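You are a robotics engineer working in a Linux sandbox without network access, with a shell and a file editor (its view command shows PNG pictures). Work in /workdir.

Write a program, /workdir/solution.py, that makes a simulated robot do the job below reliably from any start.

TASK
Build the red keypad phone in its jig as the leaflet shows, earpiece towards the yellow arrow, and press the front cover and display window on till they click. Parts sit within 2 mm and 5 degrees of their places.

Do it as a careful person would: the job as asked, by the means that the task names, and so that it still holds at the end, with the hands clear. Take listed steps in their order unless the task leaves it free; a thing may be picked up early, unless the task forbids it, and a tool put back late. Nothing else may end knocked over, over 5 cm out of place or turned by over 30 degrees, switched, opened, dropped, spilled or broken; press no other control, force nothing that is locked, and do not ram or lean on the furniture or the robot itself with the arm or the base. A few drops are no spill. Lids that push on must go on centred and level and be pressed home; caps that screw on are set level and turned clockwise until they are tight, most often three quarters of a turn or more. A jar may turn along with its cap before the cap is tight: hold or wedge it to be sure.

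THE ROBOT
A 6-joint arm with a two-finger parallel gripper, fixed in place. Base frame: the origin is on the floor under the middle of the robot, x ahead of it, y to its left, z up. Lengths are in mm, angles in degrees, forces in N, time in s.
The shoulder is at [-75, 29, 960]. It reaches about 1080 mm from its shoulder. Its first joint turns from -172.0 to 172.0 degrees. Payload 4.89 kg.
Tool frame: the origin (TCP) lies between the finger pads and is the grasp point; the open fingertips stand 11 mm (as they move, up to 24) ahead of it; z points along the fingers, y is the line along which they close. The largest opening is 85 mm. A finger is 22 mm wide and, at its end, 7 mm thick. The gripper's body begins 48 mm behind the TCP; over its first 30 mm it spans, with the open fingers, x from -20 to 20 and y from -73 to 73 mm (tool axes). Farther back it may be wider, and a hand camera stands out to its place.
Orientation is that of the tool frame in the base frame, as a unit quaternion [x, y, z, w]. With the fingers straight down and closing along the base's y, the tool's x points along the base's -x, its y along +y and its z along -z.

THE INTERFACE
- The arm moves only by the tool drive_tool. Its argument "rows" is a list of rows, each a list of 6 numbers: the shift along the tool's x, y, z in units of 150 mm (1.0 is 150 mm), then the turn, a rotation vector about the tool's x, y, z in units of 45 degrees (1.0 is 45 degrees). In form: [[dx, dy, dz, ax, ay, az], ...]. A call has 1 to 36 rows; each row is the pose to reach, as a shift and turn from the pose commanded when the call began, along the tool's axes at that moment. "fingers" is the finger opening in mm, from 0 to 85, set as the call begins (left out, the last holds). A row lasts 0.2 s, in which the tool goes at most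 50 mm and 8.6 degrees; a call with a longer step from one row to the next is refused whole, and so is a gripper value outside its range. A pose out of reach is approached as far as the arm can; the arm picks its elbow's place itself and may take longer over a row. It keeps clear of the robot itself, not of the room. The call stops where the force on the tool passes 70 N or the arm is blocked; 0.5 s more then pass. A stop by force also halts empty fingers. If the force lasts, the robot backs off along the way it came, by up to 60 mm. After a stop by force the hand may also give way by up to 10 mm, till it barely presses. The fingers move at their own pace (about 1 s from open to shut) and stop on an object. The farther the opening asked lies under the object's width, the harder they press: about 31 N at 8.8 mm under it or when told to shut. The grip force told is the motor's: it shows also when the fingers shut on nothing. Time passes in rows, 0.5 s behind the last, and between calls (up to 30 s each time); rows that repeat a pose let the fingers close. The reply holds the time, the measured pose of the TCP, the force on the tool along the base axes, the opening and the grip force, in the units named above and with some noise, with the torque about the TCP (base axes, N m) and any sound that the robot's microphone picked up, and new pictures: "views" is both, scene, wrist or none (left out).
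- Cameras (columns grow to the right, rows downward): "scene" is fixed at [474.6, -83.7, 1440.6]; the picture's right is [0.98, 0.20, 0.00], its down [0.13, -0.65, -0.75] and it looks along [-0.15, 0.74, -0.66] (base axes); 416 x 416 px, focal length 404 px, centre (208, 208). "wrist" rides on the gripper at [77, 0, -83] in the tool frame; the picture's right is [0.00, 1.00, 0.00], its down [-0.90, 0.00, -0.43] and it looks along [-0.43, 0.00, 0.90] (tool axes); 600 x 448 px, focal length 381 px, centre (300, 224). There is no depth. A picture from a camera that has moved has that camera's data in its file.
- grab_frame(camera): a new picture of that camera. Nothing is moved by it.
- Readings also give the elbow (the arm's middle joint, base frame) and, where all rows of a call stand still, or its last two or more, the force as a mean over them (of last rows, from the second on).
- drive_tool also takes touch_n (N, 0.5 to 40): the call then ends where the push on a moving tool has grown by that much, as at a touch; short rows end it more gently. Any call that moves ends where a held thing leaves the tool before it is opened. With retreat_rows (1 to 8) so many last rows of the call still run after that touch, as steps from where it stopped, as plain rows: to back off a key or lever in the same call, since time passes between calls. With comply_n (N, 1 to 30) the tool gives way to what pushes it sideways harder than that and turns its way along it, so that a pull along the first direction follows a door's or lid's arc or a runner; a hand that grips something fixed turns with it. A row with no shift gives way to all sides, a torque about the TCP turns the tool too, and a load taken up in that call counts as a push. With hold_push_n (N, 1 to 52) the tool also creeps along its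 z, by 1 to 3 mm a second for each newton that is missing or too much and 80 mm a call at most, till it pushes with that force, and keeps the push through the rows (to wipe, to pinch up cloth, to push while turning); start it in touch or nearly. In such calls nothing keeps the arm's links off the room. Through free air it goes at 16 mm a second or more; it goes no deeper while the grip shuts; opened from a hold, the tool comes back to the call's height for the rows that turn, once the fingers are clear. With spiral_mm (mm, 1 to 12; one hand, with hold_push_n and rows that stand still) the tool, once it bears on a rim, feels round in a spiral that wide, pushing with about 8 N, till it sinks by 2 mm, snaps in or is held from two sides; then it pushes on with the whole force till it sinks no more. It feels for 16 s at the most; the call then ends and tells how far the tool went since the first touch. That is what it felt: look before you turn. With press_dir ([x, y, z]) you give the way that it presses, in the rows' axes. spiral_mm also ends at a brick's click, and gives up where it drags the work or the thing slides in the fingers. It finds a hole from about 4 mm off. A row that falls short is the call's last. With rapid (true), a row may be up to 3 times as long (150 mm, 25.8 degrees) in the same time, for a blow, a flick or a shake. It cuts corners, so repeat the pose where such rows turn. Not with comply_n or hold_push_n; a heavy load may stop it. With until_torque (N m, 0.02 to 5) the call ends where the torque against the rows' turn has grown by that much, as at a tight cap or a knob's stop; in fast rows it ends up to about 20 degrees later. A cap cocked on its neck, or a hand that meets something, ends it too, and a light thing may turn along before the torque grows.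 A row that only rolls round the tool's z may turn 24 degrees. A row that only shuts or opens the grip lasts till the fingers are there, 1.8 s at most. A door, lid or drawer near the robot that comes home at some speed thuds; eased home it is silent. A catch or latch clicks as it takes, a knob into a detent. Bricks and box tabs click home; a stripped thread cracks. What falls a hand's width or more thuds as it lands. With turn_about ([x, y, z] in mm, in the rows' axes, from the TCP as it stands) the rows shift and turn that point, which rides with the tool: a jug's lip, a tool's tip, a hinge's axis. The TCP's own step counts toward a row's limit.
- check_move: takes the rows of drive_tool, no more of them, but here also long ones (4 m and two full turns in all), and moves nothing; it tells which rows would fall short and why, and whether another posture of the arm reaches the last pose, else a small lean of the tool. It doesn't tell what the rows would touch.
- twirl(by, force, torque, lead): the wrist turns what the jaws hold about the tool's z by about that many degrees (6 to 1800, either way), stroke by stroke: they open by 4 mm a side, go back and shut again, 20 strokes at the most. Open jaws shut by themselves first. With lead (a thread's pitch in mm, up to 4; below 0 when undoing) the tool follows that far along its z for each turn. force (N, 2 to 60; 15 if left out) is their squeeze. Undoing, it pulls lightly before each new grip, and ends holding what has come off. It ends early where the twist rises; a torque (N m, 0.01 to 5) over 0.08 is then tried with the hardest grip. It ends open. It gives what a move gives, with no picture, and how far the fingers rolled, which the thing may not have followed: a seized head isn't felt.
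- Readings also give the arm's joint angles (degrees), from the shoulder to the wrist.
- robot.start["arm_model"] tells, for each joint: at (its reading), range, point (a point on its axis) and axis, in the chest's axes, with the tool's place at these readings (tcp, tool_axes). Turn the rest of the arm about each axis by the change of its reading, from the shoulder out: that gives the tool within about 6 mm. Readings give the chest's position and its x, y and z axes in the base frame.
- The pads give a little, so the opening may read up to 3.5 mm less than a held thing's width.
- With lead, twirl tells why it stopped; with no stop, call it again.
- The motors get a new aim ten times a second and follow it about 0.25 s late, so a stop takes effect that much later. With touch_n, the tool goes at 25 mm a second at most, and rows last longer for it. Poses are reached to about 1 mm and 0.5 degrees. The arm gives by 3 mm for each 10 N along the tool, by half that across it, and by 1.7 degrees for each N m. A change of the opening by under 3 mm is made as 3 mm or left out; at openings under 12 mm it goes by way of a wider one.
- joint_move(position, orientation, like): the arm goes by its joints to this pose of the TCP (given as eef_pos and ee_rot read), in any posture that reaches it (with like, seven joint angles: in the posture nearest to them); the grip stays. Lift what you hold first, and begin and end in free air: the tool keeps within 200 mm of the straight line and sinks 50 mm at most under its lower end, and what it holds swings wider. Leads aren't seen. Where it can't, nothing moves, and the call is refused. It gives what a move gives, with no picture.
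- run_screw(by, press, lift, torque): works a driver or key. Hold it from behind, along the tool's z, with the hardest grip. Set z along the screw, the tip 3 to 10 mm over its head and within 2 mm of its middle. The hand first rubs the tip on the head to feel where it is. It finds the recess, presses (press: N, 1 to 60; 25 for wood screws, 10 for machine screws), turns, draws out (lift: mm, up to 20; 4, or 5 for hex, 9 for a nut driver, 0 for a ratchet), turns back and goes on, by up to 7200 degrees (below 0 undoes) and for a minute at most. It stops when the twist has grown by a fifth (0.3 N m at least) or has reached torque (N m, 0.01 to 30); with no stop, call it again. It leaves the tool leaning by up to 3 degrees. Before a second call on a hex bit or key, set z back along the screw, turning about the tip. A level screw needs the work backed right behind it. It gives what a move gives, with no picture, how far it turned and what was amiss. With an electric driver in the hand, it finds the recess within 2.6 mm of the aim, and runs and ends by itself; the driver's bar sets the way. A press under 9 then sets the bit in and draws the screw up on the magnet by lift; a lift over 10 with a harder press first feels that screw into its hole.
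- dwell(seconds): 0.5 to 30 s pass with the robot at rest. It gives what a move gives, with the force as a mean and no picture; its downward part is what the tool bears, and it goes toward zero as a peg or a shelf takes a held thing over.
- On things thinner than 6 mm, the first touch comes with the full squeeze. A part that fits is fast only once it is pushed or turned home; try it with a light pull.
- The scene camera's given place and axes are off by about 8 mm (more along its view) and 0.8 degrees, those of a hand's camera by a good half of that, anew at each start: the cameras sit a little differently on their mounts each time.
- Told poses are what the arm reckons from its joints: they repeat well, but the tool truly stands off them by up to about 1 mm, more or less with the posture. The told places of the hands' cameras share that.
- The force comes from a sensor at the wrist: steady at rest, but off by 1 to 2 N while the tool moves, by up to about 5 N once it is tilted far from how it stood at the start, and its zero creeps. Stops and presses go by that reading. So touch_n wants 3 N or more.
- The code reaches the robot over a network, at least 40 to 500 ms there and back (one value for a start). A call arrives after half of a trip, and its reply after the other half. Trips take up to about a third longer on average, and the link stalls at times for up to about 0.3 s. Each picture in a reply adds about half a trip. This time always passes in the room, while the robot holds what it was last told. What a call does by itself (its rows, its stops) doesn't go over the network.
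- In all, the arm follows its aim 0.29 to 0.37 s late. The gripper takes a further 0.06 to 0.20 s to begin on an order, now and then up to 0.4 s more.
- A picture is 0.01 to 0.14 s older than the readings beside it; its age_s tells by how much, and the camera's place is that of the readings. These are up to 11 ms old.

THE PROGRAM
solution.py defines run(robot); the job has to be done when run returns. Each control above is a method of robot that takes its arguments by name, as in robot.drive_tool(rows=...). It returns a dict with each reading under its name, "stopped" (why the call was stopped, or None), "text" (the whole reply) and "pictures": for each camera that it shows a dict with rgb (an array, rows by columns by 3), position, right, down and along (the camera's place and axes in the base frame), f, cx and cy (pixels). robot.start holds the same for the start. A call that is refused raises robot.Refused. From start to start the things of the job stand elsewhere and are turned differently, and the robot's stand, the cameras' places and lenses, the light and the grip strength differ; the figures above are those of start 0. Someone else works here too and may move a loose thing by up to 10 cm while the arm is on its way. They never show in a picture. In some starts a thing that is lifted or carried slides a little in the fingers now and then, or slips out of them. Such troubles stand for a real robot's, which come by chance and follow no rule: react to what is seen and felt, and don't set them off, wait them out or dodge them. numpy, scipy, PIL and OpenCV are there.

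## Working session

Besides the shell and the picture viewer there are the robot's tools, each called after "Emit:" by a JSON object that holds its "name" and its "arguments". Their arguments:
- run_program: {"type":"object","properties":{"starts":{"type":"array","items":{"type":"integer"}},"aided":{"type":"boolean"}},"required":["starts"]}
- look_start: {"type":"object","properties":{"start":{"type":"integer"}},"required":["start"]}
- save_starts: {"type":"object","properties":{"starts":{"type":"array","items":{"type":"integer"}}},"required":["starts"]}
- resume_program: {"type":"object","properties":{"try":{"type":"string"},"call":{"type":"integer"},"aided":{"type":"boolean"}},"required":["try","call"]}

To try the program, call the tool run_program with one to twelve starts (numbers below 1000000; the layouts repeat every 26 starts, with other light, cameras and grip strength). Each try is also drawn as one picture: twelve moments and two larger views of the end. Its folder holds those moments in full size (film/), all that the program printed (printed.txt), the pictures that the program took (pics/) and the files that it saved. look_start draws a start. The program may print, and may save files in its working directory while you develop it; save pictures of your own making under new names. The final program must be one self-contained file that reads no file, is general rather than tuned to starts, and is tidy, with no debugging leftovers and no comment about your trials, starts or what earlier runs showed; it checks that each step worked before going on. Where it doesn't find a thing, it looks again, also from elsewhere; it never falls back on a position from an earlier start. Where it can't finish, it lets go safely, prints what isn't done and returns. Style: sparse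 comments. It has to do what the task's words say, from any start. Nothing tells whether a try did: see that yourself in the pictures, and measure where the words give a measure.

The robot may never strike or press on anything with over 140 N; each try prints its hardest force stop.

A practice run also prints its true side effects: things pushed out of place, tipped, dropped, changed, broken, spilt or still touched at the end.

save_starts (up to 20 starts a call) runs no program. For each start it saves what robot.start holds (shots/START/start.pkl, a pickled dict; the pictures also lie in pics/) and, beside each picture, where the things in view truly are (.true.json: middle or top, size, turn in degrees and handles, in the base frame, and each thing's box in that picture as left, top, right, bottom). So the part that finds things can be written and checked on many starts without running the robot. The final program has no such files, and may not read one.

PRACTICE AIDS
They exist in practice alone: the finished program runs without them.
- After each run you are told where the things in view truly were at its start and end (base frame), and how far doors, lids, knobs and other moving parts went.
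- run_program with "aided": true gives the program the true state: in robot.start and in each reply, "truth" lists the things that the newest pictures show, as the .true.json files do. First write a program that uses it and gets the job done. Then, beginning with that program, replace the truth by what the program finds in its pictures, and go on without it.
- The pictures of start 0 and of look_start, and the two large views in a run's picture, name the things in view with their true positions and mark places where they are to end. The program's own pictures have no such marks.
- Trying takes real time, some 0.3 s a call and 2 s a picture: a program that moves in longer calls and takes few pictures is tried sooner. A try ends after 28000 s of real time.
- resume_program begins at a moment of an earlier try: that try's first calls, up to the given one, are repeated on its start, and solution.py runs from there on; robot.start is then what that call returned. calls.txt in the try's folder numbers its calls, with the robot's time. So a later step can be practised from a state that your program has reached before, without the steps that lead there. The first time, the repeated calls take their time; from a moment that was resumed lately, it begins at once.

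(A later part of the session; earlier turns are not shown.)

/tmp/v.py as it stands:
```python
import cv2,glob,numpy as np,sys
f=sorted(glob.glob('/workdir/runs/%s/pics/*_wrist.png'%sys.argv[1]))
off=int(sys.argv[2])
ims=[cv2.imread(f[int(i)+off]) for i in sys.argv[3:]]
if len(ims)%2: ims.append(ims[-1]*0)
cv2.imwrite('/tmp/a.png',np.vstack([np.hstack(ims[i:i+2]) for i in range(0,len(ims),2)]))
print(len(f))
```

View /workdir/runs/053_start66/film.png

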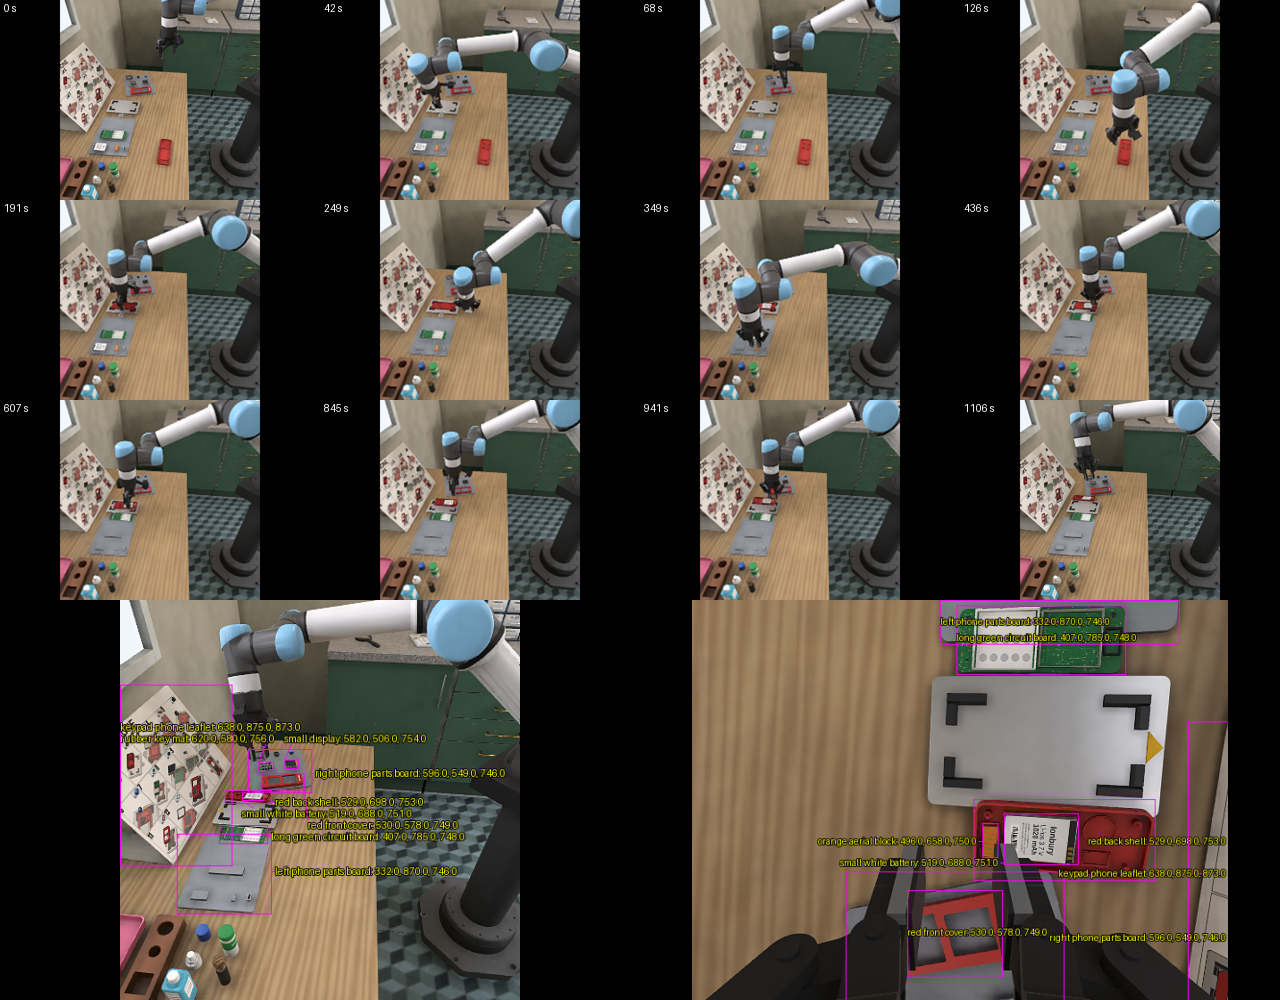

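```bash
cd /workdir; cat dev/p4_job.py
```

```text
# --------------------------------------------------------------------- job

JIG, SHELL, BOARD, KEYS = jig_model(), shell_model(), board_model(), keys_model()
COVER, WINDOW = cover_model(), window_model()
TABLE, TRAY, STAND = -12.0, -7.0, 0.0
SURE = 0.38
TURN_FROM, TURN_TO = 52, -26
USUAL_VIEWS = ((-240, -60), (0, -150), (230, -60), (0, 20))
WIDER_VIEWS = ((330, -20), (250, -190), (80, -250), (-130, -250), (-320, -190), (-330, -20))

# onto, seat: the thing that takes the part, and where on it.  turn, aside, tip: the tool's yaw on the
# part, its offset, and the fingertips' height over the part's bottom.  span: the width gripped.
# hover, release: the part's height over its seat when it is lined up, and the lowest that it is taken to.
# touch: the opening and the height at which the fingertips may bear on it.
Step = namedtuple('Step', 'model onto seat turn aside tip span hover release touch')
STEPS = [
    Step(SHELL, JIG, (0, 0, 0), -90, (0, 0), 2.8, 54, 7, -1.5, (0, 2)),
    Step(battery_model(), SHELL, (0, -14, 2), 0, (0, 0), 2.1, 52, 5, -1.5, (0, 5.4)),
    Step(aerial_model(), SHELL, (5, -51, 2), 0, (0, 0), 1.6, 11, 6.5, 0, (0, 5.4)),
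    Step(speaker_model(), SHELL, (-9, 29, 2), 180, (1, 0), 1.9, 20, 6, 3.8, (0, 5.4)),
    Step(motor_model(), SHELL, (14, 29, 2), 180, (-2.5, 0), 2.0, 16, 6, -1.5, (0, 5.4)),
    Step(BOARD, SHELL, (0, 0, 8), -90, (0, 0), -1.5, 48, 7, -1.5, (0, 4.2)),
    Step(display_model(), BOARD, (0, 23.5, 1.5), -90, (0, 0), 0.7, 38, 5, -1.5, (0, 4.4)),
    Step(earpiece_model(), BOARD, (2.1, 52.4, 1.5), -90, (0, 3.8), 0.9, 16, 5.5, -1.5, (0, 4.1)),
    Step(KEYS, BOARD, (0, -23.5, 1.5), -90, (0, 0), 3.2, 38.8, 5, -1.5, None),
    Step(COVER, SHELL, (0, 0, 8), -90, (0, 0), 3.5, 54, 8, -1.5, (42, 8.7)),
    Step(WINDOW, COVER, (0, 23.5, 7), -90, (0, 0), 0.1, 40, 4.5, -1.5, (26, 3)),
]
OVERTURNED = {step.model: overturned_models(step.model, colour)
              for step, colour in zip(STEPS, (None, None, 'orange', 'dark', 'blue', None, None, 'silver')) if colour}
LEANS = range(-36, 45, 4)
SQUARE = np.array([(x, y, 0) for x, y in product(np.linspace(-1, 1, 25), repeat=2)])

# play: how much wider the open fingers stand.  depth: how far they reach down the part's sides.
Grasp = namedtuple('Grasp', 'tool span lean final play depth merit', defaults=(0, 0, 0))


def middle(model, pose):
    return place(pose, (0, 0, model.size[2] / 2))


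def level(pose, z=None):
    return frame(*pose[:2, 3], pose[2, 3] if z is None else z, yaw_of(pose))


def lies_within(model, where, pose, margin=0):
    return (np.abs(place(inverse(where), pose[:3, 3])[:2]) < model.size[:2] / 2 + margin).all()


def nearest_alike(model, pose, yaw):
    """Of the poses in which a symmetric part looks the same, the one nearest to a yaw."""
    turn = wrap(yaw - yaw_of(pose))
    return pose @ frame(yaw=round(turn / model.period) * model.period if model.period else turn)


def tool_on_part(turn, aside, tip, span, lean=0.0):
    """The tool's pose on a part; a leaning finger grips with its lowest corner."""
    towards_corner = np.sign(lean) * np.interp(abs(lean), (4, 12, 30, 45), (0, 7, 8, 11))
    tool = tool_pose((*aside, 0), turn, lean) @ rigid((towards_corner, 0, -finger_reach(span)))
    low = min(place(tool, (x, 0, finger_reach(span)))[2] for x in (-11, 11))
    return shifted(tool, (0, 0, tip - low))


def grasp_at(turn, aside, tip, span, lean, final):
    return Grasp(tool_on_part(turn, aside, tip, span, lean), span, lean, final)


def quality(seen):
    return seen.support * min(seen.colour, 0.75) * min(1.0, seen.seen / 0.5)


class Job:
    def __init__(self, robot):
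        self.robot = robot
        self.hand = Hand(robot)
        self.jig = None
        self.built, self.origins = {}, {}
        self.survey, self.before, self.changes, self.close_views = [], [], [], []
        self.hints, self.blocked, self.drags, self.misses = [], [], [], []
        self.held, self.clearness = np.eye(4), 0.0
        self.last, self.spot = None, None

    # ---- looking

    def aim_at(self, point, yaw, distance, lean=0.0, roll=0.0, aside=0.0):
        """The tool's pose for a view of a point, from farther off where tall things may stand."""
        tool = tool_pose((0, 0, 0), yaw, lean, roll)
        tool = shifted(tool, point - place(tool @ CAMERA_ON_TOOL, (aside, 0, distance)))
        tool = self.hand.within_reach(tool, point)
        if self.jig is not None and distance < 300:
            ends = place(inverse(self.jig) @ tool, ((0, -50, 12), (0, 50, 12), (95, 0, -65)))
            if (ends[:, 2] < np.interp(np.hypot(*ends[:, :2].T), (200, 330, 410, 440), (0, 66, 70, 105))).any():
                return self.aim_at(point, yaw, distance + 10, lean, roll, aside)
        return tool

    def go(self, goal, **options):
        """Travels to a pose, over everything that lies on the table."""
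        start = self.hand.aim
        goals = [goal]
        if self.jig is not None and norm(goal[:2, 3] - start[:2, 3]) > 25:
            top = self.jig[2, 3] + 85
            goals = [self.hand.within_reach(shifted(p, (0, 0, top - p[2, 3])))
                     for p in (start, goal) if p[2, 3] < top - 1] + goals
        self.hand.travel(*goals, **options)

    def look_at(self, *where, **how):
        self.go(self.aim_at(*where, **how), fingers=85)
        return self.hand.look()

    def facing(self, point):
        """The tool's yaw that puts the camera on the robot's side of a point."""
        x, y = (self.hand.base - point)[:2]
        return np.degrees(np.arctan2(y, x))

    def look_down(self, point, distance=300, turn=0):
        return self.look_at(point, self.facing(point) + turn, distance)

    def jig_guesses(self):
        picture = self.robot.start['pictures']['scene']
        for _ in range(2):
            found = [(score, pose) for z in (700, 760, 820) for score, pose in search(JIG, View(picture), z, 2)
                     if norm(pose[:2, 3] - self.hand.base[:2]) < 1100]
            log('scene', [round(s, 2) for s, _ in found])  #D
            yield from distinct(found, 120)[:3]
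            picture = self.robot.grab_frame(camera='scene')['pictures']['scene']

    def find_jig(self):
        for guess in self.jig_guesses():
            view = self.look_down(guess[:3, 3], 330)
            _, pose = seek(JIG, view, guess[2, 3] + np.arange(-96, 97, 12), around=guess[:3, 3], radius=150)
            seen = fit(JIG, guess if pose is None else pose, [view], FREE, reach=5)
            ways = [seen.pose, seen.pose @ frame(yaw=180)]
            yellow = [likeness(view.sample(view.project(place(p, (0, 76, 1.5)))[None, None]), 'yellow').item()
                      for p in ways]
            log('jig', fs(seen), 'arrow', yellow)  #D
            if seen.support > 0.45 and seen.colour > 0.45 and max(yellow) > 2 * min(yellow):
                self.jig = level(ways[int(np.argmax(yellow))])
                if self.measure_jig(view):
                    return
        raise Trouble('the jig was not found')

    def sight_jig(self, view):
        """The jig as one view shows it, wherever the camera's offset has put it."""
        found = [pose for _, pose in search(JIG, view, self.jig[2, 3], 1, self.jig[:3, 3], 35)]
        starts = [self.jig] + [pose @ frame(yaw=180 * (pose[:2, 0] @ self.jig[:2, 0] < 0)) for pose in found]
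        return max((fit(JIG, start, [view], FREE, reach=7) for start in starts), key=lambda seen: seen.support)

    def measure_jig(self, far):
        """Feels the jig's height and looks at it from all sides, which also tells how the camera sits."""
        hand, yaw = self.hand, self.facing(self.jig[:3, 3])
        views = [far, self.look_at(self.jig[:3, 3], yaw, 170)]
        self.jig = level(self.sight_jig(views[1]).pose)
        centre = self.jig[:3, 3]
        self.go(tool_pose(centre + (0, 0, finger_reach(20) + 26), yaw_of(self.jig) - 90), fingers=20, rest=3)
        if not hand.lower(52):
            raise Trouble('the jig is not where it was seen')
        height = hand.pose[2, 3] - finger_reach(hand.opening)
        hand.rise(30)
        for turn, lean, roll in ((-80, 0, 0), (-80, 22, 0), (0, 10, -20), (0, -18, 0), (0, 10, 20),
                                 (80, 22, 0), (80, 0, 0)):
            views.append(self.look_at(centre, yaw + turn, 185, lean, roll))
        for _ in range(2):
            sightings = [(view, self.sight_jig(view)) for view in views]
            log('   ', np.array([f.support for _, f in sightings]))  #D
            best = max(seen.support for _, seen in sightings)
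            sightings = [(view, seen) for view, seen in sightings if seen.support > 0.8 * best]
            hand.mount, self.jig, error = calibrate(sightings, height)
            log('mount', twist(hand.mount), ps(self.jig), error, 'touch', height)  #D
            if len(sightings) > 6 and error < 2:
                hand.table = self.jig[2, 3] + TABLE
                return True
            for view in views:
                view.camera = view.told @ hand.mount
        return False

    def things(self, but=None):
        return [(JIG, self.jig)] + [(m, p) for m, p in self.built.items() if m is not but]

    def on_jig(self, pose, margin=0):
        return lies_within(JIG, self.jig, pose, margin)

    def registered(self, view, others):
        """The view, moved so that the jig shows just where it is known to be."""
        seen = fit(JIG, self.jig, [view], (1.5, 1.5, 0.3, 0.05, 0.05, 0.2), self.things()[1:] + others, 1.5)
        if seen.support < 0.55: log('    reg', twist(inverse(self.jig) @ seen.pose), '%.2f' % seen.support)  #D
        if seen.support > 0.35:
            view.camera, view.tool = (self.jig @ inverse(seen.pose) @ p for p in (view.camera, view.tool))
        return view

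    def follow(self, base, views, others):
        """Keeps up with a part that has shifted within its play."""
        if base in self.built:
            seen = fit(base, self.built[base], views, (0.5, 0.5, 0.05, 0.02, 0.02, 0.4), self.things(base) + others, 1)
            log('    base', twist(inverse(self.built[base]) @ seen.pose), 's%.2f c%.2f v%.2f' % seen[1:4])  #D
            if seen.support > 0.45 and seen.seen > 0.15:
                self.built[base] = seen.pose

    # ---- finding a part

    def look_round(self, places, turn=0):
        return [self.look_down(place(self.jig, (x, y, TRAY)), turn=turn) for x, y in places]

    def on_table(self, pose):
        """Whether a pose lies in the work area before the leaflet."""
        x, y, _ = place(inverse(self.jig), pose[:3, 3])
        return abs(x) < 480 and -360 < y < 115

    def bare(self, view, points, shade=0.45):
        """Whether a view shows the table's own colour at each point."""
        table = np.median(self.survey[1].smooth_colours(place(self.jig, SQUARE * 90 + (0, -190, TABLE))), 0)
        off = np.log((view.smooth_colours(points).clip(0) + 10) / (table + 10))
        return (np.ptp(off, axis=-1) < 0.2) & (np.abs(off.mean(-1)) < shade)

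    def vacated(self, pose, within):
        return any(norm(pose[:2, 3] - origin[:2, 3]) < within for origin in self.origins.values())

    def hits(self, model, views, heights=(TABLE, STAND), **where):
        found = [(score, pose) for view in views for z in heights
                 for score, pose in search(model, view, self.jig[2, 3] + z, 3, **where)
                 if score > 0.2 and self.on_table(pose) and (self.last is not None or not self.on_jig(pose))]
        found.sort(key=lambda hit: -hit[0])  #D
        log('  hits', [(round(s, 2), place(inverse(self.jig), p[:3, 3]).round().tolist()) for s, p in found[:5]])  #D
        return distinct(found, 20)

    def traces(self):
        """The places where the table has changed since the part was first looked for."""
        self.changes = [(view, change_map(old, view, self.jig[2, 3] + TRAY))
                        for old, view in zip(self.before, self.survey)]
        found = []
        for view, change in self.changes:
            smooth = cv2.GaussianBlur(change, (0, 0), 3)
            peaks = np.argwhere((smooth == cv2.dilate(smooth, np.ones((15, 15)))) & (smooth > 1))[:, ::-1]
            found += [(smooth[y, x], frame(*view.ground([(x, y)], self.jig[2, 3])[0], yaw_of(self.jig)))
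                      for x, y in peaks[view.inside(peaks, 6)]]
        log('  traces', [(round(float(s), 1), place(inverse(self.jig), p[:3, 3]).round().tolist()) for s, p in sorted(found, key=lambda h: -h[0])[:6]])  #D
        found = list(filter(self.on_table, distinct(found, 20)))
        return sorted(found, key=lambda pose: self.last is None or norm((pose - self.last)[:2, 3]) > 18)

    def guesses(self, model, afresh):
        """Places to look for a part: where it was, where something is new, then farther and farther off."""
        if afresh or not self.survey:
            self.survey = self.look_round(USUAL_VIEWS)
        known = [] if self.last is None else [self.last]
        if afresh or not known:
            found = self.hits(model, self.survey, (TABLE, TRAY) if model in (SHELL, COVER) else (STAND,))
            known = [pose for pose in found if not self.vacated(pose, 15)][:1] + known
        self.changes = []
        yield from known
        self.survey = self.look_round(USUAL_VIEWS)
        yield from self.hints + self.traces()[:5]
        for pose in known:
            yield from self.hits(model, [self.look_down(pose[:3, 3], 290)], around=pose[:3, 3], radius=160)[:3]
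        yield from self.hits(model, self.survey)[:4]
        yield from self.hits(model, self.look_round(WIDER_VIEWS, 25))[:5]

    def is_new(self, shape, pose):
        """Whether a shape lies where the part was set down, or where something other than its stand is new."""
        if self.staged(pose):
            return True
        if self.vacated(pose, 5) and pose[2, 3] < self.jig[2, 3] + STAND - 1.5:
            return False
        spots, enough = place(pose, shape.spots), 2 if self.vacated(pose, 20) else 1.3
        for view, change in self.changes:
            shown = spots[view.visible(spots, self.things())]
            if len(shown) > len(spots) / 4 and view.sample(view.project(shown)[None], change).mean() > enough:
                return True
        return False

    def staged(self, pose):
        return self.spot is not None and norm(pose[:3, 3] - self.spot[:3, 3]) < 35

    def buried(self, shape, pose):
        """Whether a pose would put much of a part inside the jig or the phone."""
        points = place(pose @ frame(z=shape.size[2] / 2 - 0.5), SQUARE * (shape.size / 2 - 1))
        relief = Relief(self.things(), pose[:3, 3], shape.size.max(), self.hand.table)
        return (relief.under(points, 0) > points[:, 2]).mean() > 0.3

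    def merit(self, step, shape, seen):
        """How far to trust a fit; a small part is easily mistaken away from its stand and its seat."""
        pose = seen.pose
        if seen.support < 0.4 or seen.colour < 0.4:
            return 0.6 * quality(seen)
        seat = self.seat_of(step)
< truncated lines 284-510 >
... hand.look()
        self.held = shifted(self.held, (0, 0, (inverse(view.tool) @ pose)[2, 3] - self.held[2, 3]))
        seen = self.fit_held(model, view, others, (2, 0.12, 0.05), (0.2, 0.4, 0.3), 2.5)
        log('  gripped', hand.opening, hand.reading['grip_force'], twist(inverse(view.tool) @ seen.pose @ grasp.tool), 's%.2f c%.2f v%.2f' % seen[1:4])  #D
        self.held, self.clearness = inverse(view.tool) @ seen.pose, seen.support
        hand.rise(8, pace=4, rest=0, touch_n=15)

    def carry(self, goal):
        """Brings the held part to a pose, over everything that lies on the table."""
        hand = self.hand
        top = max(self.jig[2, 3] + 20, goal[2, 3])
        way = [hand.within_reach(shifted(p, (0, 0, max(0, top - p[2, 3]))) @ inverse(self.held), p[:3, 3])
               for p in (hand.aim @ self.held, goal)]
        hand.travel(*way, goal @ inverse(self.held), pace=30)

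    def free_spot(self, step, shape, grasp):
        """A bare place on the table before the jig, from which the part can be taken as it has to be held."""
        view = self.look_down(place(self.jig, (0, -180, TABLE)))

        def clutter(spot):
            points = place(spot, SQUARE * (shape.size / 2 + (22 if shape is step.model else 40)))
            odd = ~(self.bare(view, points) & view.visible(points, []))
            return odd.mean() + norm(spot[:3, 3] - self.jig[:3, 3]) / 1e4

        final = self.final_grasps(step, shape)[0]
        yaws = (0, 45, -45, 90, -90) if shape is step.model else (50, 65, 80)
        spots = [self.jig @ frame(x, y, TABLE, yaw) for yaw in yaws
                 for y in (-140, -165, -190, -215, -240) for x in (0, -25, 25, -50, 50)]
        spots = [spot for spot in spots if self.can_take(spot, grasp) and self.can_take(spot, final)]
        if not spots:
            raise Trouble('there is no place to set it down')
        self.spot = min(spots, key=clutter)
        log('  spot', twist(inverse(self.jig) @ self.spot), clutter(self.spot))  #D
        return self.spot

    def set_down(self, pose):
        self.carry(shifted(pose, (0, 0, 14)))
        self.hand.lower(20)
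        self.last = level(self.hand.pose @ self.held, self.jig[2, 3] + TABLE)
        self.hand.let_go()

    def turn_over(self, shape, pose):
        """Gives the held part nearly a quarter turn, always the same way round, and lets it tip the rest."""
        self.set_down(level(pose) @ turned_about(middle(shape, np.eye(4)), (TURN_TO - TURN_FROM, 0, 0)))

    def ways_out(self, step, shape, pose, relief):
        """The ways to slide a part, the best first: free to go, not yet tried in vain, and ending in a good hold."""
        here, size, grasps = pose[:3, 3], shape.size.max(), list(self.other_grasps(step, shape))
        in_vain = [way / norm(way) * (-1 if (here - start) @ way > way @ way / 3 else 1) for start, way in self.drags]
        in_vain += [(marks.mean(0) - here) / size for marks in self.blocked]

        def cost(way):
            heights = [(relief.under(points, 0.5) - points[:, 2]).clip(0, 3).mean()
                       for points in (place(pose, SQUARE * (shape.size / 2 + margin)) + share * way
                                      for margin, share in ((0, 0.3), (0, 0.6), (0, 1), (12, 1)))]
            hold = max(grasp.merit for some in grasps for grasp in self.rated(shape, shifted(pose, way), some, relief))
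            return sum(heights) - 0.05 * hold + 1.5 * sum(max(0, way @ old) for old in in_vain) / norm(way)

        lengths = (size / 3, size / 1.5) if size > 60 else (15,)
        ways = np.vstack([disc(length, sides=8) for length in lengths]) @ self.jig[:3, :2].T
        return sorted((way for way in ways if self.on_table(shifted(pose, way + way / norm(way) * size / 2))), key=cost)

    def drag(self, step, shape, pose):
        """Slides a part that gives no hold towards more room, under the shut fingertips; tells whether it could."""
        hand, top = self.hand, place(pose, (0, 0, shape.size[2]))
        relief = self.relief_round(shape, pose, 1.1 * shape.size.max() + 35)
        tools = [frame(*top, yaw_of(self.jig)) @ tool_on_part(turn, (0, 0), 0, 0, lean) @ frame(x)
                 for lean, x in ((0, 0), (0, 7), (0, -7), (20, 3), (40, 0)) for turn in range(0, 360, 30)]
        for way, tool in product(self.ways_out(step, shape, pose, relief)[:4], tools):
            points = place(tool, finger_points(0, 0)) + np.linspace(0, way, 8)[:, None]
            if (relief.under(points, 1) < points[..., 2] - 0.5).all() and self.can_work(tool):
                log('  drag', self.jig[:3, :3].T @ way, ps(tool))  #D
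                self.drags.append((pose[:3, 3], way))
                self.go(shifted(tool, (0, 0, 12)), fingers=0, rest=3)
                if hand.lower(17, pace=1):
                    push = dict(hold_push_n=4, press_dir=(-hand.aim[2, :3]).tolist())
                    hand.move(hand.aim, hand.aim, shifted(hand.aim, way), pace=2, touch_n=12, **push)
                    log('  dragged', hand.pose[:3, 3] - tool[:3, 3], hand.reading['ft_force'])  #D
                    hand.resync(0, 0)
                    self.last = shifted(pose, way / 2)
                hand.rise(16, pace=6)
                return True
        return False

    # ---- putting in

    def seat_of(self, step):
        base = self.jig if step.onto is JIG else self.built[step.onto]
        return base @ frame(*step.seat)

    def in_hand(self, step):
        """Where the held part is, as seen beside the jig, in the axes of its seat."""
        model, view = step.model, self.hand.look()
        view = self.registered(view, [(model, view.tool @ self.held)])
        seen = self.fit_held(model, view, self.things(), (1.5, 0.1, 0.05), (0.2, 0.4, 0.3), 2.5)
        moved = twist(inverse(view.tool @ self.held) @ seen.pose)  #D
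        if norm((seen.pose - view.tool @ self.held)[:3, 3]) > 0.5 or seen.support < self.clearness - 0.1:
            slid = self.fit_held(model, view, self.things(), (0.6, 0.15, 4), (0.3, 4, 0.5), 8)
            log('  slid?', moved, twist(inverse(view.tool @ self.held) @ slid.pose), 's%.2f vs %.2f' % (slid.support, seen.support))  #D
            seen = slid if slid.support > seen.support - 0.03 else seen
            self.held, self.clearness = inverse(view.tool) @ seen.pose, seen.support
        self.follow(step.onto, [view], [(model, seen.pose)])
        log('  held', moved, 's%.2f c%.2f v%.2f' % seen[1:4], 'off', twist(inverse(self.seat_of(step)) @ seen.pose))  #D
        return inverse(self.seat_of(step)) @ seen.pose

    def line_up(self, step):
        """Steers the held part over its seat; the arm itself moves in steps of about a millimetre."""
        hand = self.hand
        for attempt in range(6):
            pose = self.in_hand(step)
            error = twist(inverse(pose) @ frame(z=step.hover))
            miss = np.hypot(norm(error[:2]), np.radians(error[5]) * step.model.size.max() / 4)
            if miss < 0.4 + 0.08 * attempt and abs(error[2]) < 1.5:
                return
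            error *= 1.0 if norm(error[:3]) > 1.5 else 0.6
            hand.move(hand.aim @ self.held @ rigid(error[:3], error[3:]) @ inverse(self.held), pace=5, rest=1)
            hand.resync(2.5, 1.0)

    def put_in(self, step):
        hand = self.hand
        self.carry(shifted(self.seat_of(step), (0, 0, step.hover + 7)))
        for again in (True, True, False):
            self.line_up(step)
            height = (hand.pose @ self.held)[2, 3] - self.seat_of(step)[2, 3]
            hand.lower(height - step.release, 7 if step.span > 53 else 3.5, 1)
            log('  down', hand.reading['ft_force'])  #D
            pose = self.in_hand(step)
            if not again or pose[2, 3] < 1.25 or np.abs(pose[:2, 3]).max() < (0.8 if step.touch else 0.2):
                break
            hand.rise(max(step.hover - pose[2, 3], 2), pace=3)
        self.last = self.seat_of(step) @ level(pose, 0)
        hand.let_go()

    def feel(self, step, pose):
        """Sets the fingertips on a part; tells how far above its seated height it is."""
        opening, height = step.touch
        lean = self.final_grasps(step, step.model)[0].lean
        top = level(pose, self.seat_of(step)[2, 3]) @ tool_on_part(step.turn, step.aside, height, opening, lean)
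        self.go(shifted(top, (0, 0, 10)), fingers=opening, rest=3)
        self.hand.lower(13, pace=1)
        log('  FEEL', self.hand.pose[2, 3] - top[2, 3])  #D
        return self.hand.pose[2, 3] - top[2, 3]

    def nudge(self, step, pose, rise):
        """Slides a part that rides on the rim of its pocket over it, under a light push."""
        hand = self.hand
        start = shifted(hand.aim, (0, 0, -np.clip(rise, 0, 1.6)))
        goal = level(self.seat_of(step), 0) @ inverse(level(pose, 0)) @ start
        ring = [shifted(goal, (x, y, 0)) for x, y in disc(1.5, sides=8)]
        hand.move(start, goal, *ring, ring[0], goal, pace=1, rest=1)
        log('  nudged', hand.pose[2, 3] - start[2, 3], hand.reading['ft_force'])  #D

    def press(self):
        """Pushes on till the catch is heard; tells whether the part went home."""
        hand, start = self.hand, self.hand.pose
        heard = False
        for _ in range(18):
            stopped = hand.move(shifted(hand.aim, (0, 0, -2)), pace=1, rest=2)
            log('  press', hand.pose[2, 3] - start[2, 3], hand.reading['ft_force'], sounds(hand))  #D
            if heard or stopped or hand.reading['ft_force'][2] > 42:
                break
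            heard = any(sound in hand.reading['text'] for sound in ('snap', 'click'))
        hand.move(start, pace=5)
        return heard

    def settled(self, step, pose):
        """For a part at its seat: checks that it is home, and helps it if it is not."""
        model, hand = step.model, self.hand
        off = twist(inverse(self.seat_of(step)) @ pose)
        log('  CHECK', off)  #D
        centred = np.abs(off[:2]).max() < 1.3 and abs(off[5]) < min(4, 200 / model.size.max())
        if step.touch is None:
            return centred and off[2] < 1.1 and tilt_of(pose) < 2.4
        rise = self.feel(step, pose)
        if model in (COVER, WINDOW):
            home = centred and -1.2 < rise < 2.4 and self.press()
        else:
            home = centred and -1.5 < rise < 0.8
        if not home:
            self.nudge(step, pose, rise)
        hand.rise(14, pace=7)
        return home

    def shift(self, step, shape, pose, final=True):
        """Takes a part and brings it one stage on: into its seat, onto its next side, or to a free spot."""
        self.blocked = [marks for marks in self.blocked if norm(marks.mean(0) - pose[:3, 3]) < shape.size.max() + 20]
        grasp = self.best_grasp(step, shape, pose, final)
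        poor = grasp.merit < 1.5 and grasp.lean != TURN_FROM
        due = len(self.blocked) + (5 if grasp.depth < 1 else 2) if poor else (len(self.blocked) - 1) // 2
        if len(self.drags) < due and self.drag(step, shape, pose):
            return
        points = place(pose @ grasp.tool, finger_points(grasp.span, grasp.play))
        self.blocked.append(points[points[:, 2] < points[:, 2].min() + 3])
        spot = None if grasp.final else self.free_spot(step, shape, grasp)
        self.take(shape, pose, grasp)
        if not grasp.final:
            self.set_down(spot)
        elif shape is step.model:
            self.put_in(step)
        else:
            self.turn_over(shape, pose)
        self.blocked, self.drags = [], []

    def uncover(self, pose):
        """Sets the cover aside, if a part that is lost or has fallen may lie in one of its openings."""
        step = next(step for step in STEPS if step.model is COVER)
        for guess in [guess for guess in self.hits(COVER, self.survey, (TRAY,)) if not self.on_jig(guess)][:1]:
            if pose is None or lies_within(COVER, guess, pose) and pose[2, 3] < guess[2, 3] + 6.5:
                _, cover = self.inspect(step, guess)
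                if cover is not None:
                    self.shift(step, COVER, cover, final=False)
                    self.hints = [cover @ frame(y=y) for y in (23.5, -23.5)]
                    self.last, self.spot = self.hints[0] if pose is None else pose, None
                    return True
        return False

    def fit_part(self, step):
        """Brings one part home, from wherever it lies or comes to lie."""
        log('==', step.model.name); dump(self, step)  #D
        self.last, self.spot = None, None
        self.before, self.changes, self.hints, self.blocked, self.drags, self.misses = [], [], [], [], [], []
        if step.model in OVERTURNED:
            self.before = self.survey = self.look_round(USUAL_VIEWS)
        failures = nudges = 0
        for _ in range(28):
            try:
                shape, pose = self.locate(step, failures % 4 == 3)
                astray = pose is None or failures and not self.on_jig(pose)
                if astray and step.model.size.max() < 41 and not self.hints and self.uncover(pose):
                    continue
                if pose is None and self.misses:
                    self.misses = []
                    continue
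                if pose is None:
                    break
                off = twist(inverse(self.seat_of(step)) @ pose)
                if shape is step.model and norm(off[:2]) < 4.5 and abs(off[5]) < 15 and nudges < 3:
                    if self.settled(step, pose):
                        self.built[shape] = level(pose, self.seat_of(step)[2, 3])
                        return
                    nudges += 1
                    if step.touch:
                        continue
                nudges = 0
                self.shift(step, shape, pose)
                failures = 0
            except Trouble as trouble:
                print('%s: %s' % (step.model.name, trouble))
                log('  TROUBLE', ps(self.hand.pose))  #D
                failures += 1
                self.back_off(isinstance(trouble, Slip))
        raise Trouble('the %s could not be fitted' % step.model.name)

    def back_off(self, slipped=False):
        """Sets down whatever is held, and takes the hand up."""
        hand = self.hand
        if hand.holding or slipped:
            self.last = level(hand.pose @ self.held, self.jig[2, 3])
        if hand.holding:
            hand.holding = False
            hand.lower(80, pace=3)
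        hand.let_go()


def run(robot):
    job = Job(robot)
    try:
        job.find_jig()
        for step in STEPS:
            job.fit_part(step)
        print('The phone is built.')
    except (Trouble, robot.Refused) as trouble:
        missing = ', '.join(step.model.name for step in STEPS if step.model not in job.built)
        print('Stopped: %s. Not fitted: %s.' % (trouble, missing))
    try:
        if job.hand.holding:
            job.back_off()
        job.hand.rise(110)
    except (Trouble, robot.Refused) as trouble:
        print('The hand could not be taken clear: %s.' % trouble)
```

```bash
cd /workdir; cat dev/v.py | head -40; python3 dev/v.py 053_start66:70 053_start66:72 053_start66:73 053_start66:74 053_start66:78 053_start66:80 053_start66:81 053_start66:82; sed -n 190,226p runs/053_start66/calls.txt | cut -c1-260
```

```text
import cv2,glob,numpy as np,sys,os
# dev/v.py RUN:p[:x:y:half] ...   (offset -1 for resumed runs is the caller's business)
ims=[]
for a in sys.argv[1:]:
    r,p,*c=a.split(':')
    f=sorted(glob.glob('/workdir/runs/%s/pics/*_wrist.png'%r),key=lambda s:int(os.path.basename(s).split('_')[0]))
    im=cv2.imread(f[int(p)])
    if c:
        x,y,h=map(int,c);im=cv2.getRectSubPix(im,(2*h,int(1.5*h)),(x,y))
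    ims.append(cv2.resize(im,(480,358),interpolation=cv2.INTER_AREA if im.shape[1]>480 else cv2.INTER_CUBIC))
n=2 if len(ims)<=4 else 3
while len(ims)%n: ims.append(ims[-1]*0)
cv2.imwrite('/tmp/a.png',np.vstack([np.hstack(ims[i:i+n]) for i in range(0,len(ims),n)]))
190 371.1 s drive_tool
191 371.2 s grab_frame
192 372.1 s drive_tool
193 374.4 s drive_tool
194 375.5 s drive_tool
195 377.0 s drive_tool
196 378.1 s drive_tool
197 378.2 s grab_frame
198 380.4 s drive_tool
199 383.3 s drive_tool
200 383.4 s grab_frame
201 384.9 s drive_tool
202 385.0 s grab_frame
203 387.4 s drive_tool
204 387.5 s grab_frame
205 388.9 s drive_tool
206 389.0 s grab_frame
207 390.3 s drive_tool
208 390.3 s grab_frame
209 391.6 s drive_tool
210 391.7 s grab_frame
211 392.9 s drive_tool
212 393.0 s grab_frame
213 394.3 s drive_tool
214 394.3 s grab_frame
215 395.6 s drive_tool
216 395.7 s grab_frame
217 396.9 s drive_tool
218 398.6 s drive_tool
219 398.6 s grab_frame
220 400.1 s drive_tool
221 401.8 s drive_tool
222 405.7 s drive_tool
223 405.8 s grab_frame
224 407.9 s drive_tool
225 408.0 s grab_frame
226 413.0 s drive_tool
```

```bash
cd /workdir; sed -n 280,515p dev/p4_job.py
```

```text
        pose = seen.pose
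        if seen.support < 0.4 or seen.colour < 0.4:
            return 0.6 * quality(seen)
        seat = self.seat_of(step)
        usual = self.last is None or any(norm(pose[:3, 3] - where[:3, 3]) < 5
                                         for where in (self.origins.get(step.model, seat), seat))
        if step.model not in OVERTURNED or usual and shape is step.model:
            return quality(seen)
        if not usual and self.buried(shape, pose):
            return 0.0
        doubt = 0.07 * sum(norm(pose[:3, 3] - miss[:3, 3]) < 10 for miss in self.misses)
        if shape is step.model:
            return quality(seen) - doubt - (0 if self.is_new(shape, pose) else 0.14)
        doubt += 0.03 + 0.003 * tilt_of(pose) + 0.001 * (shape.roll % 90)
        return quality(seen) - doubt if self.is_new(shape, pose) else 0.0

    def best_fit(self, step, shape, guess, views, others):
        """The shape's best fit near a guess, with its merit."""
        def laid(pose, loose=shape.roll is None):
            slack = (30, 30, 4, 6, 6, 30) if loose else (30, 30, 2, 1, 1, 30)
            seen = fit(shape, pose, views, slack, others, 3 + shape.size.max() / 30)
            return self.merit(step, shape, seen), seen.pose

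        def best(fits):
            return max(fits, key=lambda scored: scored[0])

        heights = self.jig[2, 3] + np.array((TABLE, TRAY, STAND, 5) + ((10, 16) if others else ()))
        fits = [laid(guess)]
        for z in sorted(heights, key=lambda z: abs(z - guess[2, 3])):
            fits += [laid(pose) for _, pose in search(shape, views[0], z, 1 + 2 * (shape.roll is not None),
                                                      guess[:3, 3], 30)]
            if best(fits)[0] > SURE:
                break
        else:
            start = best(fits)[1]
            fits += [laid(start @ turned_about(middle(shape, np.eye(4)), (*tilt, 0)), True)
                     for tilt in np.r_[disc(12, sides=4), disc(24, sides=8)]]
        pose = best(fits)[1]
        return best(fits + [laid(pose), laid(pose @ frame(yaw=shape.period / 2))])

    def laid_out(self):
        """The yaw of a round part, which is kept as it was laid out, square to the key mat beside it."""
        return yaw_of((self.hits(KEYS, self.survey, (STAND,)) + [self.jig])[0] if self.last is None else self.last)

    def inspect(self, step, guess):
        """The shape that the part shows and its pose, from two close views of a place, if it is there."""
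        model, others = step.model, []
        near = self.on_jig(guess, 15)
        square = yaw_of(self.jig) if near or model.period else self.laid_out()
        guess = nearest_alike(model, guess, square)
        yaw = yaw_of(self.jig) - 90 if near else yaw_of(guess) + step.turn
        if abs(wrap(yaw - self.facing(guess[:3, 3]))) > 100:
            yaw += 180
        distance = max(160 + 0.3 * model.size.max(), 0 if near else 188 + self.jig[2, 3] - guess[2, 3])
        views = [self.look_at(middle(model, guess), yaw, distance, aside=aside) for aside in (-42, 42)]
        if near:
            views = [self.registered(view, [(model, guess)]) for view in views]
            self.follow(step.onto, views, [(model, guess)])
            others = self.things()
        self.close_views = views
        fits = {model: self.best_fit(step, model, guess, views, others)}
        if fits[model][0] < SURE and (self.changes or self.staged(guess)):
            for shape in OVERTURNED.get(model, ()):
                fits[shape] = self.best_fit(step, shape, guess, views, others)
        shape = max(fits, key=lambda shape: fits[shape][0])
        merit, pose = fits[shape]
        log('  inspect', ps(pose), 'q%.2f' % merit, place(inverse(self.jig), pose[:3, 3]), shape.roll, np.array([m for m, _ in fits.values()]))  #D
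        if merit < 0.25:
            return None, None
        z = min(self.jig[2, 3] + np.array([TABLE, TRAY, STAND]), key=lambda z: abs(z - pose[2, 3]))
        if not near and abs(z - pose[2, 3]) < 1.6 and np.radians(tilt_of(pose)) * shape.size[:2].min() < 1.2:
            pose = fit(shape, level(pose, 0.6 * z + 0.4 * pose[2, 3]), views, (3, 3, 0.02, 0.05, 0.05, 3), reach=1).pose
        return shape, nearest_alike(shape, pose, square if shape is model or self.spot is None else yaw_of(self.spot))

    def locate(self, step, afresh):
        for guess in self.guesses(step.model, afresh):
            shape, pose = self.inspect(step, guess)
            if shape:
                if self.last is None:
                    self.origins[step.model] = pose
                self.last = pose
                return shape, pose
        return None, None

    # ---- taking

    def can_work(self, tool):
        """Whether the arm reaches a pose and the air above it, with wrist and camera clear of the leaflet."""
        _, y, z = place(inverse(self.jig) @ tool, ((0, 0, -WRIST_TO_TCP), (95, 0, -65))).T
        clear = (y + (70, 0) < 110 + 0.7 * z).all()
        return clear and all(self.hand.reaches(shifted(tool, (0, 0, up))) for up in (0, 25))

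    def can_take(self, pose, grasp):
        return self.can_work(pose @ grasp.tool)

    def final_grasps(self, step, shape):
        """The grasps with which a part can be put in its seat or, if it lies overturned, be turned over."""
        if shape is not step.model:
            return [grasp_at(90, (0, 0), 0.5, shape.size[0], TURN_FROM, True)]
        backs = (0, 12, 24) if shape.size[1] > 100 else (0,)
        grasps = [grasp_at(step.turn, np.add(step.aside, (0, -back)), step.tip - 0.1 * abs(lean), step.span, lean, True)
                  for lean in (0, -2, 2, -4, 4, -5, 5, -6, 6, -8, 8, -10, 10) for back in backs]
        grasps = [grasp for grasp in grasps if self.can_take(self.seat_of(step), grasp)]
        if not grasps:
            raise Trouble('its seat is out of reach')
        return [grasp for grasp in grasps if abs(grasp.lean) <= max(4, abs(grasps[0].lean))]

    def other_grasps(self, step, shape):
        """Grasps that only serve to bring a part to a free spot, in one list for each width gripped."""
        size, tip = shape.size[:2], max(0.5, shape.size[2] / 2 - 2.5)
        if shape is step.model:
            size = size + step.span - size[int(step.turn % 180 == 0)]
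            tip = step.tip if shape.size[2] > 7 else min(step.tip, 0.5)
        for across in (0, 90) if shape.period else range(0, 180, 15):
            along, span = size if across == 0 else size[::-1]
            limit = max(along / 2 + 7 if along < 30 else 0.35 * along, 10) if shape.period else 10
            if span < 60:
                tools = [tool_on_part(0, (0, 0), tip, span, lean) for lean in LEANS]
                moves = [frame(yaw=turn) @ frame(x) for turn in (across, across + 180)
                         for x in np.linspace(-limit, limit, 15 if shape.period else 9)]
                yield [Grasp(move @ tool, span, lean, False) for move in moves for tool, lean in zip(tools, LEANS)]

    def rated(self, shape, pose, grasps, relief):
        """Grasps of one width, raised clear of what stands round the part, each with its merit."""
        span, tools = grasps[0].span, np.array([grasp.tool for grasp in grasps])
        ahead = tools[0, :3, :3] @ (0, 1, 0)
        across = np.cross(ahead, (0, 0, 1))
        half = abs(across @ shape.size) / 2 - 0.5 if shape.period else 1.5
        depths = np.arange(0.1, min(shape.size[2], 5), 0.2)
        section = np.linspace(-half, half, 2 * max(round(half / 1.5), 1) + 1)[:, None, None] * across
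        section = place(pose, section + (shape.size[2] - depths)[:, None] * (0, 0, 1))
        tools = pose @ tools
        local = np.einsum('ncdk,nkj->ncdj', section - tools[:, None, None, :3, 3], tools[:, :3, :3])
        off_centre = np.abs(local[:, :, 0, 0].mean(1)) / max(half, 10)
        effort = 0.008 * np.abs([grasp.lean for grasp in grasps]) + 0.3 * off_centre

        def depth(rise):
            raised = local - (rise[:, None] * tools[:, 2, :3])[:, None, None]
            held = 0.2 * ((np.abs(raised[..., 0]) < 10.5) & (raised[..., 2] < finger_reach(span))).sum(2)
            return np.minimum(held[:, 2:], held[:, :-2]).max(1)

        for play, tight in ((11, 0), (6, 0.05), (3, 0.2)):
            points = np.einsum('nij,mj->nmi', tools[:, :3, :3], finger_points(span, play)) + tools[:, None, :3, 3]
            rises = [(relief.under(points, margin) + 0.2 - points[..., 2]).max(1).clip(0) for margin in (1, 2.5)]
            deep, safe = map(depth, rises)
            low = points[..., 2] < points[..., 2].min(1, keepdims=True) + 3
            doubt = sum((relief.overlap(points, marks) * low).sum(1) for marks in self.blocked)
            merits = np.interp(deep, (0, 2, 3, 5), (-12, 1, 3.2, 3.6)) + 0.15 * safe.clip(0, 3) - effort - tight - doubt
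            merits += grasps[0].final * np.where(rises[0] < 0.3, 1.2, 0.5)
            for grasp, rise, held, merit in zip(grasps, rises[0], deep, merits):
                tool = grasp.tool.copy()
                tool[:3, 3] += rise * pose[2, :3]
                yield grasp._replace(tool=tool, play=play, depth=held, merit=merit)

    def covered(self, grid, shape, pose):
        """Where the close views show a parts board, or anything else, on the table beside a part."""
        points = np.dstack([grid, np.full(grid.shape[:2], self.hand.table + 1)])
        votes = sum(view.visible(points.reshape(-1, 3), [(JIG, self.jig), (shape, pose)]).reshape(grid.shape[:2])
                    * np.where(self.bare(view, points, 0.9), -1, 1) for view in self.close_views)
        return (votes > 0) & (np.abs(place(inverse(pose), points)[..., :2]) > shape.size[:2] / 2 + 1).any(-1)

    def bystanders(self, shape, pose):
        """The emptied stands, and the parts still to be fitted that the close views show near a part."""
        found = [(stand_model(model), at) for model, at in self.origins.items() if model not in (SHELL, COVER)]
        for model in (step.model for step in STEPS if step.model not in self.built and step.model.name != shape.name):
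            radius = (model.size.max() + shape.size.max()) / 2 + 35
            _, guess = seek(model, self.close_views[0], self.jig[2, 3] + np.array((TRAY, STAND)),
                            around=pose[:3, 3], radius=radius)
            if guess is not None and not lies_within(shape, pose, guess, 2):
                seen = fit(model, guess, self.close_views, (30, 30, 4, 2, 2, 30), [(shape, pose)], 4)
                log('    by', model.name, place(inverse(self.jig), seen.pose[:3, 3]), quality(seen))  #D
                found += [(model, seen.pose)] if quality(seen) > 0.3 else []
        return found

    def relief_round(self, shape, pose, reach):
        things = self.things() + (self.bystanders(shape, pose) if self.blocked and not self.on_jig(pose) else [])
        floor = pose[2, 3] - np.abs(pose[2, :2]) @ shape.size[:2] / 2
        low = floor < self.jig[2, 3] + STAND - 3
        relief = Relief(things, pose[:3, 3], reach, floor if low else self.jig[2, 3] + TRAY)
        if floor < self.hand.table + 3:
            relief.lift(self.covered(relief.grid[..., :2], shape, pose), self.jig[2, 3] + TRAY + 0.3)
        return relief

    def best_grasp(self, step, shape, pose, final=True):
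        """The grasp within reach that gets the best hold on a part where it lies."""
        ways, finals = list(self.other_grasps(step, shape)), self.final_grasps(step, shape)
        if final and shape is step.model:
            ways.append(finals)
        elif final and self.staged(pose) and not self.blocked and self.can_take(pose, finals[0]):
            ways = [finals]
        relief = self.relief_round(shape, pose, shape.size.max() / 2 + 35)
        rated = [grasp for way in ways for grasp in self.rated(shape, pose, way, relief)]
        for grasp in sorted(rated, key=lambda grasp: -grasp.merit):
            if self.can_take(pose, grasp):
                log('  grasp', twist(inverse(FINGERS_DOWN) @ grasp.tool)[:3], 'yaw', yaw_of(grasp.tool), *grasp[1:])  #D
                return grasp
        raise Trouble('it is out of reach')

    def fit_held(self, model, view, others, shift, turn, reach):
        """Fits the held part, with its slack given along and about the tool's axes."""
        axes = np.abs(self.held[:3, :3].T)
        return fit(model, view.tool @ self.held, [view], np.r_[axes @ shift, axes @ turn], others, reach)

    def take(self, model, pose, grasp):
        hand, others = self.hand, self.things() if self.on_jig(pose, 15) else []
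        above = (0, 0, 19 - min(grasp.depth, 5))
        self.go(shifted(pose @ grasp.tool, above), fingers=grasp.span + grasp.play, rest=2)
        seen = fit(model, pose, [hand.look()], (3, 3, 0.05, 0.2, 0.2, 2), others, 2.5)
        log('  before', twist(inverse(pose) @ seen.pose), 's%.2f c%.2f v%.2f' % seen[1:4])  #D
        if seen.support < 0.35 or seen.colour < 0.2:
            self.misses.append(pose)
            raise Trouble('it is no longer where it was seen')
        pose = seen.pose
        goal = pose @ grasp.tool
        hand.travel(shifted(goal, above), rest=0)
        touched = hand.lower(hand.pose[2, 3] - goal[2, 3], pace=2.5)
        for _ in range(0 if touched else 4):
            high = hand.pose[2, 3] - goal[2, 3]
            if -0.85 < high < 0.3:
                break
            hand.move(shifted(hand.aim, (0, 0, -0.6 * np.sign(high))), rest=1)
        log('  at', touched, 'high', hand.pose[2, 3] - goal[2, 3])  #D
        if hand.pose[2, 3] - goal[2, 3] > max(1.3, grasp.depth - 2):
            raise Trouble('something is in the way of the fingers')
        x, _, z, _, pitch, _ = twist(inverse(hand.pose) @ pose @ grasp.tool)
        self.held = rigid((x, 0, z), (0, pitch, 0)) @ inverse(grasp.tool)
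        if not hand.grip(grasp.span):
            log('  missed', hand.opening, hand.reading['grip_force'])  #D
            self.misses.append(pose)
            raise Trouble('the fingers missed it')
        view = hand.look()
        self.held = shifted(self.held, (0, 0, (inverse(view.tool) @ pose)[2, 3] - self.held[2, 3]))
        seen = self.fit_held(model, view, others, (2, 0.12, 0.05), (0.2, 0.4, 0.3), 2.5)
        log('  gripped', hand.opening, hand.reading['grip_force'], twist(inverse(view.tool) @ seen.pose @ grasp.tool), 's%.2f c%.2f v%.2f' % seen[1:4])  #D
        self.held, self.clearness = inverse(view.tool) @ seen.pose, seen.support
        hand.rise(8, pace=4, rest=0, touch_n=15)
```

```bash
cd /workdir; cat dev/p3_hand.py
```

```text
# ------------------------------------------------------------------ motion

FINGERS_DOWN = rigid(turn=(180, 0, 0))
ARM_SPAN, WRIST_ASIDE, WRIST_AHEAD, WRIST_TO_TCP, WRIST_RANGE = 809.0, 133.5, 100.0, 242.0, 168.0


class Trouble(Exception):
    """A step did not work."""


class Slip(Trouble):
    """The held part has left the fingers."""


def tool_pose(position, yaw, lean=0.0, roll=0.0):
    """Fingers down with the tool's x along yaw; a lean of 25 degrees points the camera straight down."""
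    return frame(*position, yaw) @ FINGERS_DOWN @ rigid(turn=(roll, 0, 0)) @ rigid(turn=(0, lean, 0))


def turned_about(point, turn):
    return rigid(point, turn) @ rigid(-np.asarray(point))


def tilt_and_yaw(tool):
    """A tool's orientation as a yaw followed by a tilt (rotation vector) about a level axis."""
    axis = np.cross((0, 0, -1), tool[:3, 2])
    tilt = axis / max(norm(axis), 1e-9) * (180 - tilt_of(tool))
    return tilt, yaw_of(rigid(turn=-tilt) @ tool)


class Hand:
    """Moves the tool through poses in the base frame and keeps track of what was commanded."""

    def __init__(self, robot):
        self.robot = robot
        self.mount = np.eye(4)
        self.holding = False
        self.table = -np.inf
        self.base = np.add(robot.start['arm_model']['point'][0], robot.start['chest position'])
        self.note(robot.start)
        self.aim = self.pose

    def note(self, reading):
        self.reading = reading
        self.pose = rigid(reading['eef_pos'], Rotation.from_quat(reading['ee_rot']).as_rotvec(degrees=True))
        self.opening = reading['width']

    def posture(self, pose):
        """For a pose: how far the arm must stretch, the last joint's angle, and the height of the forearm's end."""
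        wrist = pose[:3, 3] - WRIST_TO_TCP * pose[:3, 2] - self.base
        bearing = np.arctan2(wrist[1], wrist[0]) - np.arcsin(min(1.0, WRIST_ASIDE / norm(wrist[:2])))
        across = np.array([-np.sin(bearing), np.cos(bearing), 0])
        ahead = np.cross(pose[:3, 2], across)
        ahead /= norm(ahead)
        forearm = wrist - WRIST_ASIDE * across - WRIST_AHEAD * ahead
        roll = np.degrees(np.arctan2(ahead @ pose[:3, 1], -ahead @ pose[:3, 0]))
        return norm(forearm), roll, forearm[2] + self.base[2]

    def reaches(self, pose):
        stretch, wrist, height = self.posture(pose)
        return stretch < ARM_SPAN and abs(wrist) < WRIST_RANGE and height > self.table + 88

    def within_reach(self, pose, pivot=None):
        """The pose, swung about a point towards the robot as far as it takes to be reached."""
        pivot = place(pose, (0, 0, 22)) if pivot is None else pivot
        outward = (pivot - self.base) * (1, 1, 0)
        axis = np.cross(outward / norm(outward), (0, 0, 1))
        for swing in range(0, 50, 2):
            for spin in (0, 15, -15, 30, -30):
                swung = turned_about(pivot, swing * axis) @ turned_about(pivot, (0, 0, spin)) @ pose
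                if self.reaches(swung):
                    return swung
                if self.posture(swung)[0] >= ARM_SPAN:
                    break
        raise Trouble('a place is out of reach')

    def path(self, start, goal, pace):
        """Poses a row apart, eased at both ends, turning the way round that the wrist allows."""
        (tilt, yaw), (last_tilt, last_yaw) = tilt_and_yaw(start), tilt_and_yaw(goal)
        turn = wrap(last_yaw - yaw)
        turn += 360 * round((self.posture(start)[1] - self.posture(goal)[1] - turn) / 360)
        rows = max(norm(goal[:3, 3] - start[:3, 3]) / pace, np.hypot(turn, norm(last_tilt - tilt)) / 7.5)
        speed = np.ones(int(np.ceil(rows + 1e-9)))
        if len(speed) > 2:
            speed = np.r_[0.5, speed[1:], 0.5]
        return [rigid(start[:3, 3] + t * (goal[:3, 3] - start[:3, 3]), tilt + t * (last_tilt - tilt))
                @ tool_pose((0, 0, 0), yaw + t * turn) for t in np.cumsum(speed) / speed.sum()]

    def move(self, *goals, pace=40.0, rest=0, **options):
        """Goes through the goals in short rows; gives the reason if the arm was stopped."""
        poses = []
        for goal in goals:
            poses += self.path(poses[-1] if poses else self.aim, goal, pace)
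        poses += poses[-1:] * rest
        while poses:
            part, poses = poses[:20], poses[20:]
            rows = [(twist(inverse(self.aim) @ p) / (150, 150, 150, 45, 45, 45)).tolist() for p in part]
            self.note(self.robot.drive_tool(rows=rows, **options))
            line, self.aim = [self.aim] + part, part[-1]
            if self.reading['stopped']:
                line = np.array([p[:3, 3] for p in line])
                line = np.linspace(line[:-1], line[1:], 40).reshape(-1, 3)
                nearest = line[np.linalg.norm(line - self.pose[:3, 3], axis=1).argmin()]
                self.aim = shifted(self.aim, nearest - self.aim[:3, 3])
                self.resync(2.5, 1.0)
                if 'changed by' not in self.reading['stopped']: log('  stop:', self.reading['stopped'][:90], ps(self.pose), self.reading['ft_force'])  #D
            if self.holding and (self.reading['grip_force'] < 3 or 'left the tool' in (self.reading['stopped'] or '')):
                self.holding = False
                raise Slip('it slipped out of the fingers')
            if self.reading['stopped']:
                return self.reading['stopped']
        return None

    def resync(self, shift, turn, share=0.0):
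        """Takes the measured pose as the commanded one where the two have come apart."""
        off = twist(inverse(self.aim) @ self.pose)
        apart = norm(off[:3]) > shift or norm(off[3:]) > turn
        if apart: log('  resync', off)  #D
        self.aim = self.pose if apart else self.aim @ rigid(share * off[:3], share * off[3:])
        return apart

    def travel(self, *goals, rest=1, **options):
        """A move through free air that has to arrive."""
        for _ in range(3):
            stopped = self.move(*goals, rest=rest, **options)
            if stopped and 'left the tool' not in stopped:
                raise Trouble('the arm was stopped: ' + stopped)
            if not stopped and not self.resync(2.0, 0.8, 0.25):
                return
            goals = goals[-1:]
        if norm(self.pose[:3, 3] - goals[-1][:3, 3]) > 5:
            raise Trouble('the arm fell short of a pose')

    def rise(self, height, **options):
        self.travel(self.within_reach(shifted(self.aim, (0, 0, height))), **options)

    def lower(self, distance, force=3.5, pace=1.5):
        """Straight down by so much, or until a touch; tells whether it touched."""
        return self.move(shifted(self.aim, (0, 0, -distance)), pace=pace, rest=1, touch_n=force) is not None

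    def grip(self, width):
        """Shuts the fingers on a part, once more if it yields; tells whether they hold it."""
        least = width - max(2.3, 0.08 * width)
        for _ in range(2):
            if not self.move(self.aim, rest=1, fingers=width - 2.8):
                break
        if least < self.opening < width - 1:
            self.move(self.aim, rest=1, fingers=max(width - 6, 0))
        self.holding = self.reading['grip_force'] > 4 and self.opening > least - 0.7
        return self.holding

    def let_go(self):
        self.holding = False
        self.move(self.aim, rest=1, fingers=min(self.opening + 4, 85))
        self.rise(16, pace=6)

    def look(self):
        picture = self.robot.grab_frame(camera='wrist')['pictures']['wrist']
        return View(picture, self.mount, self.opening)
```

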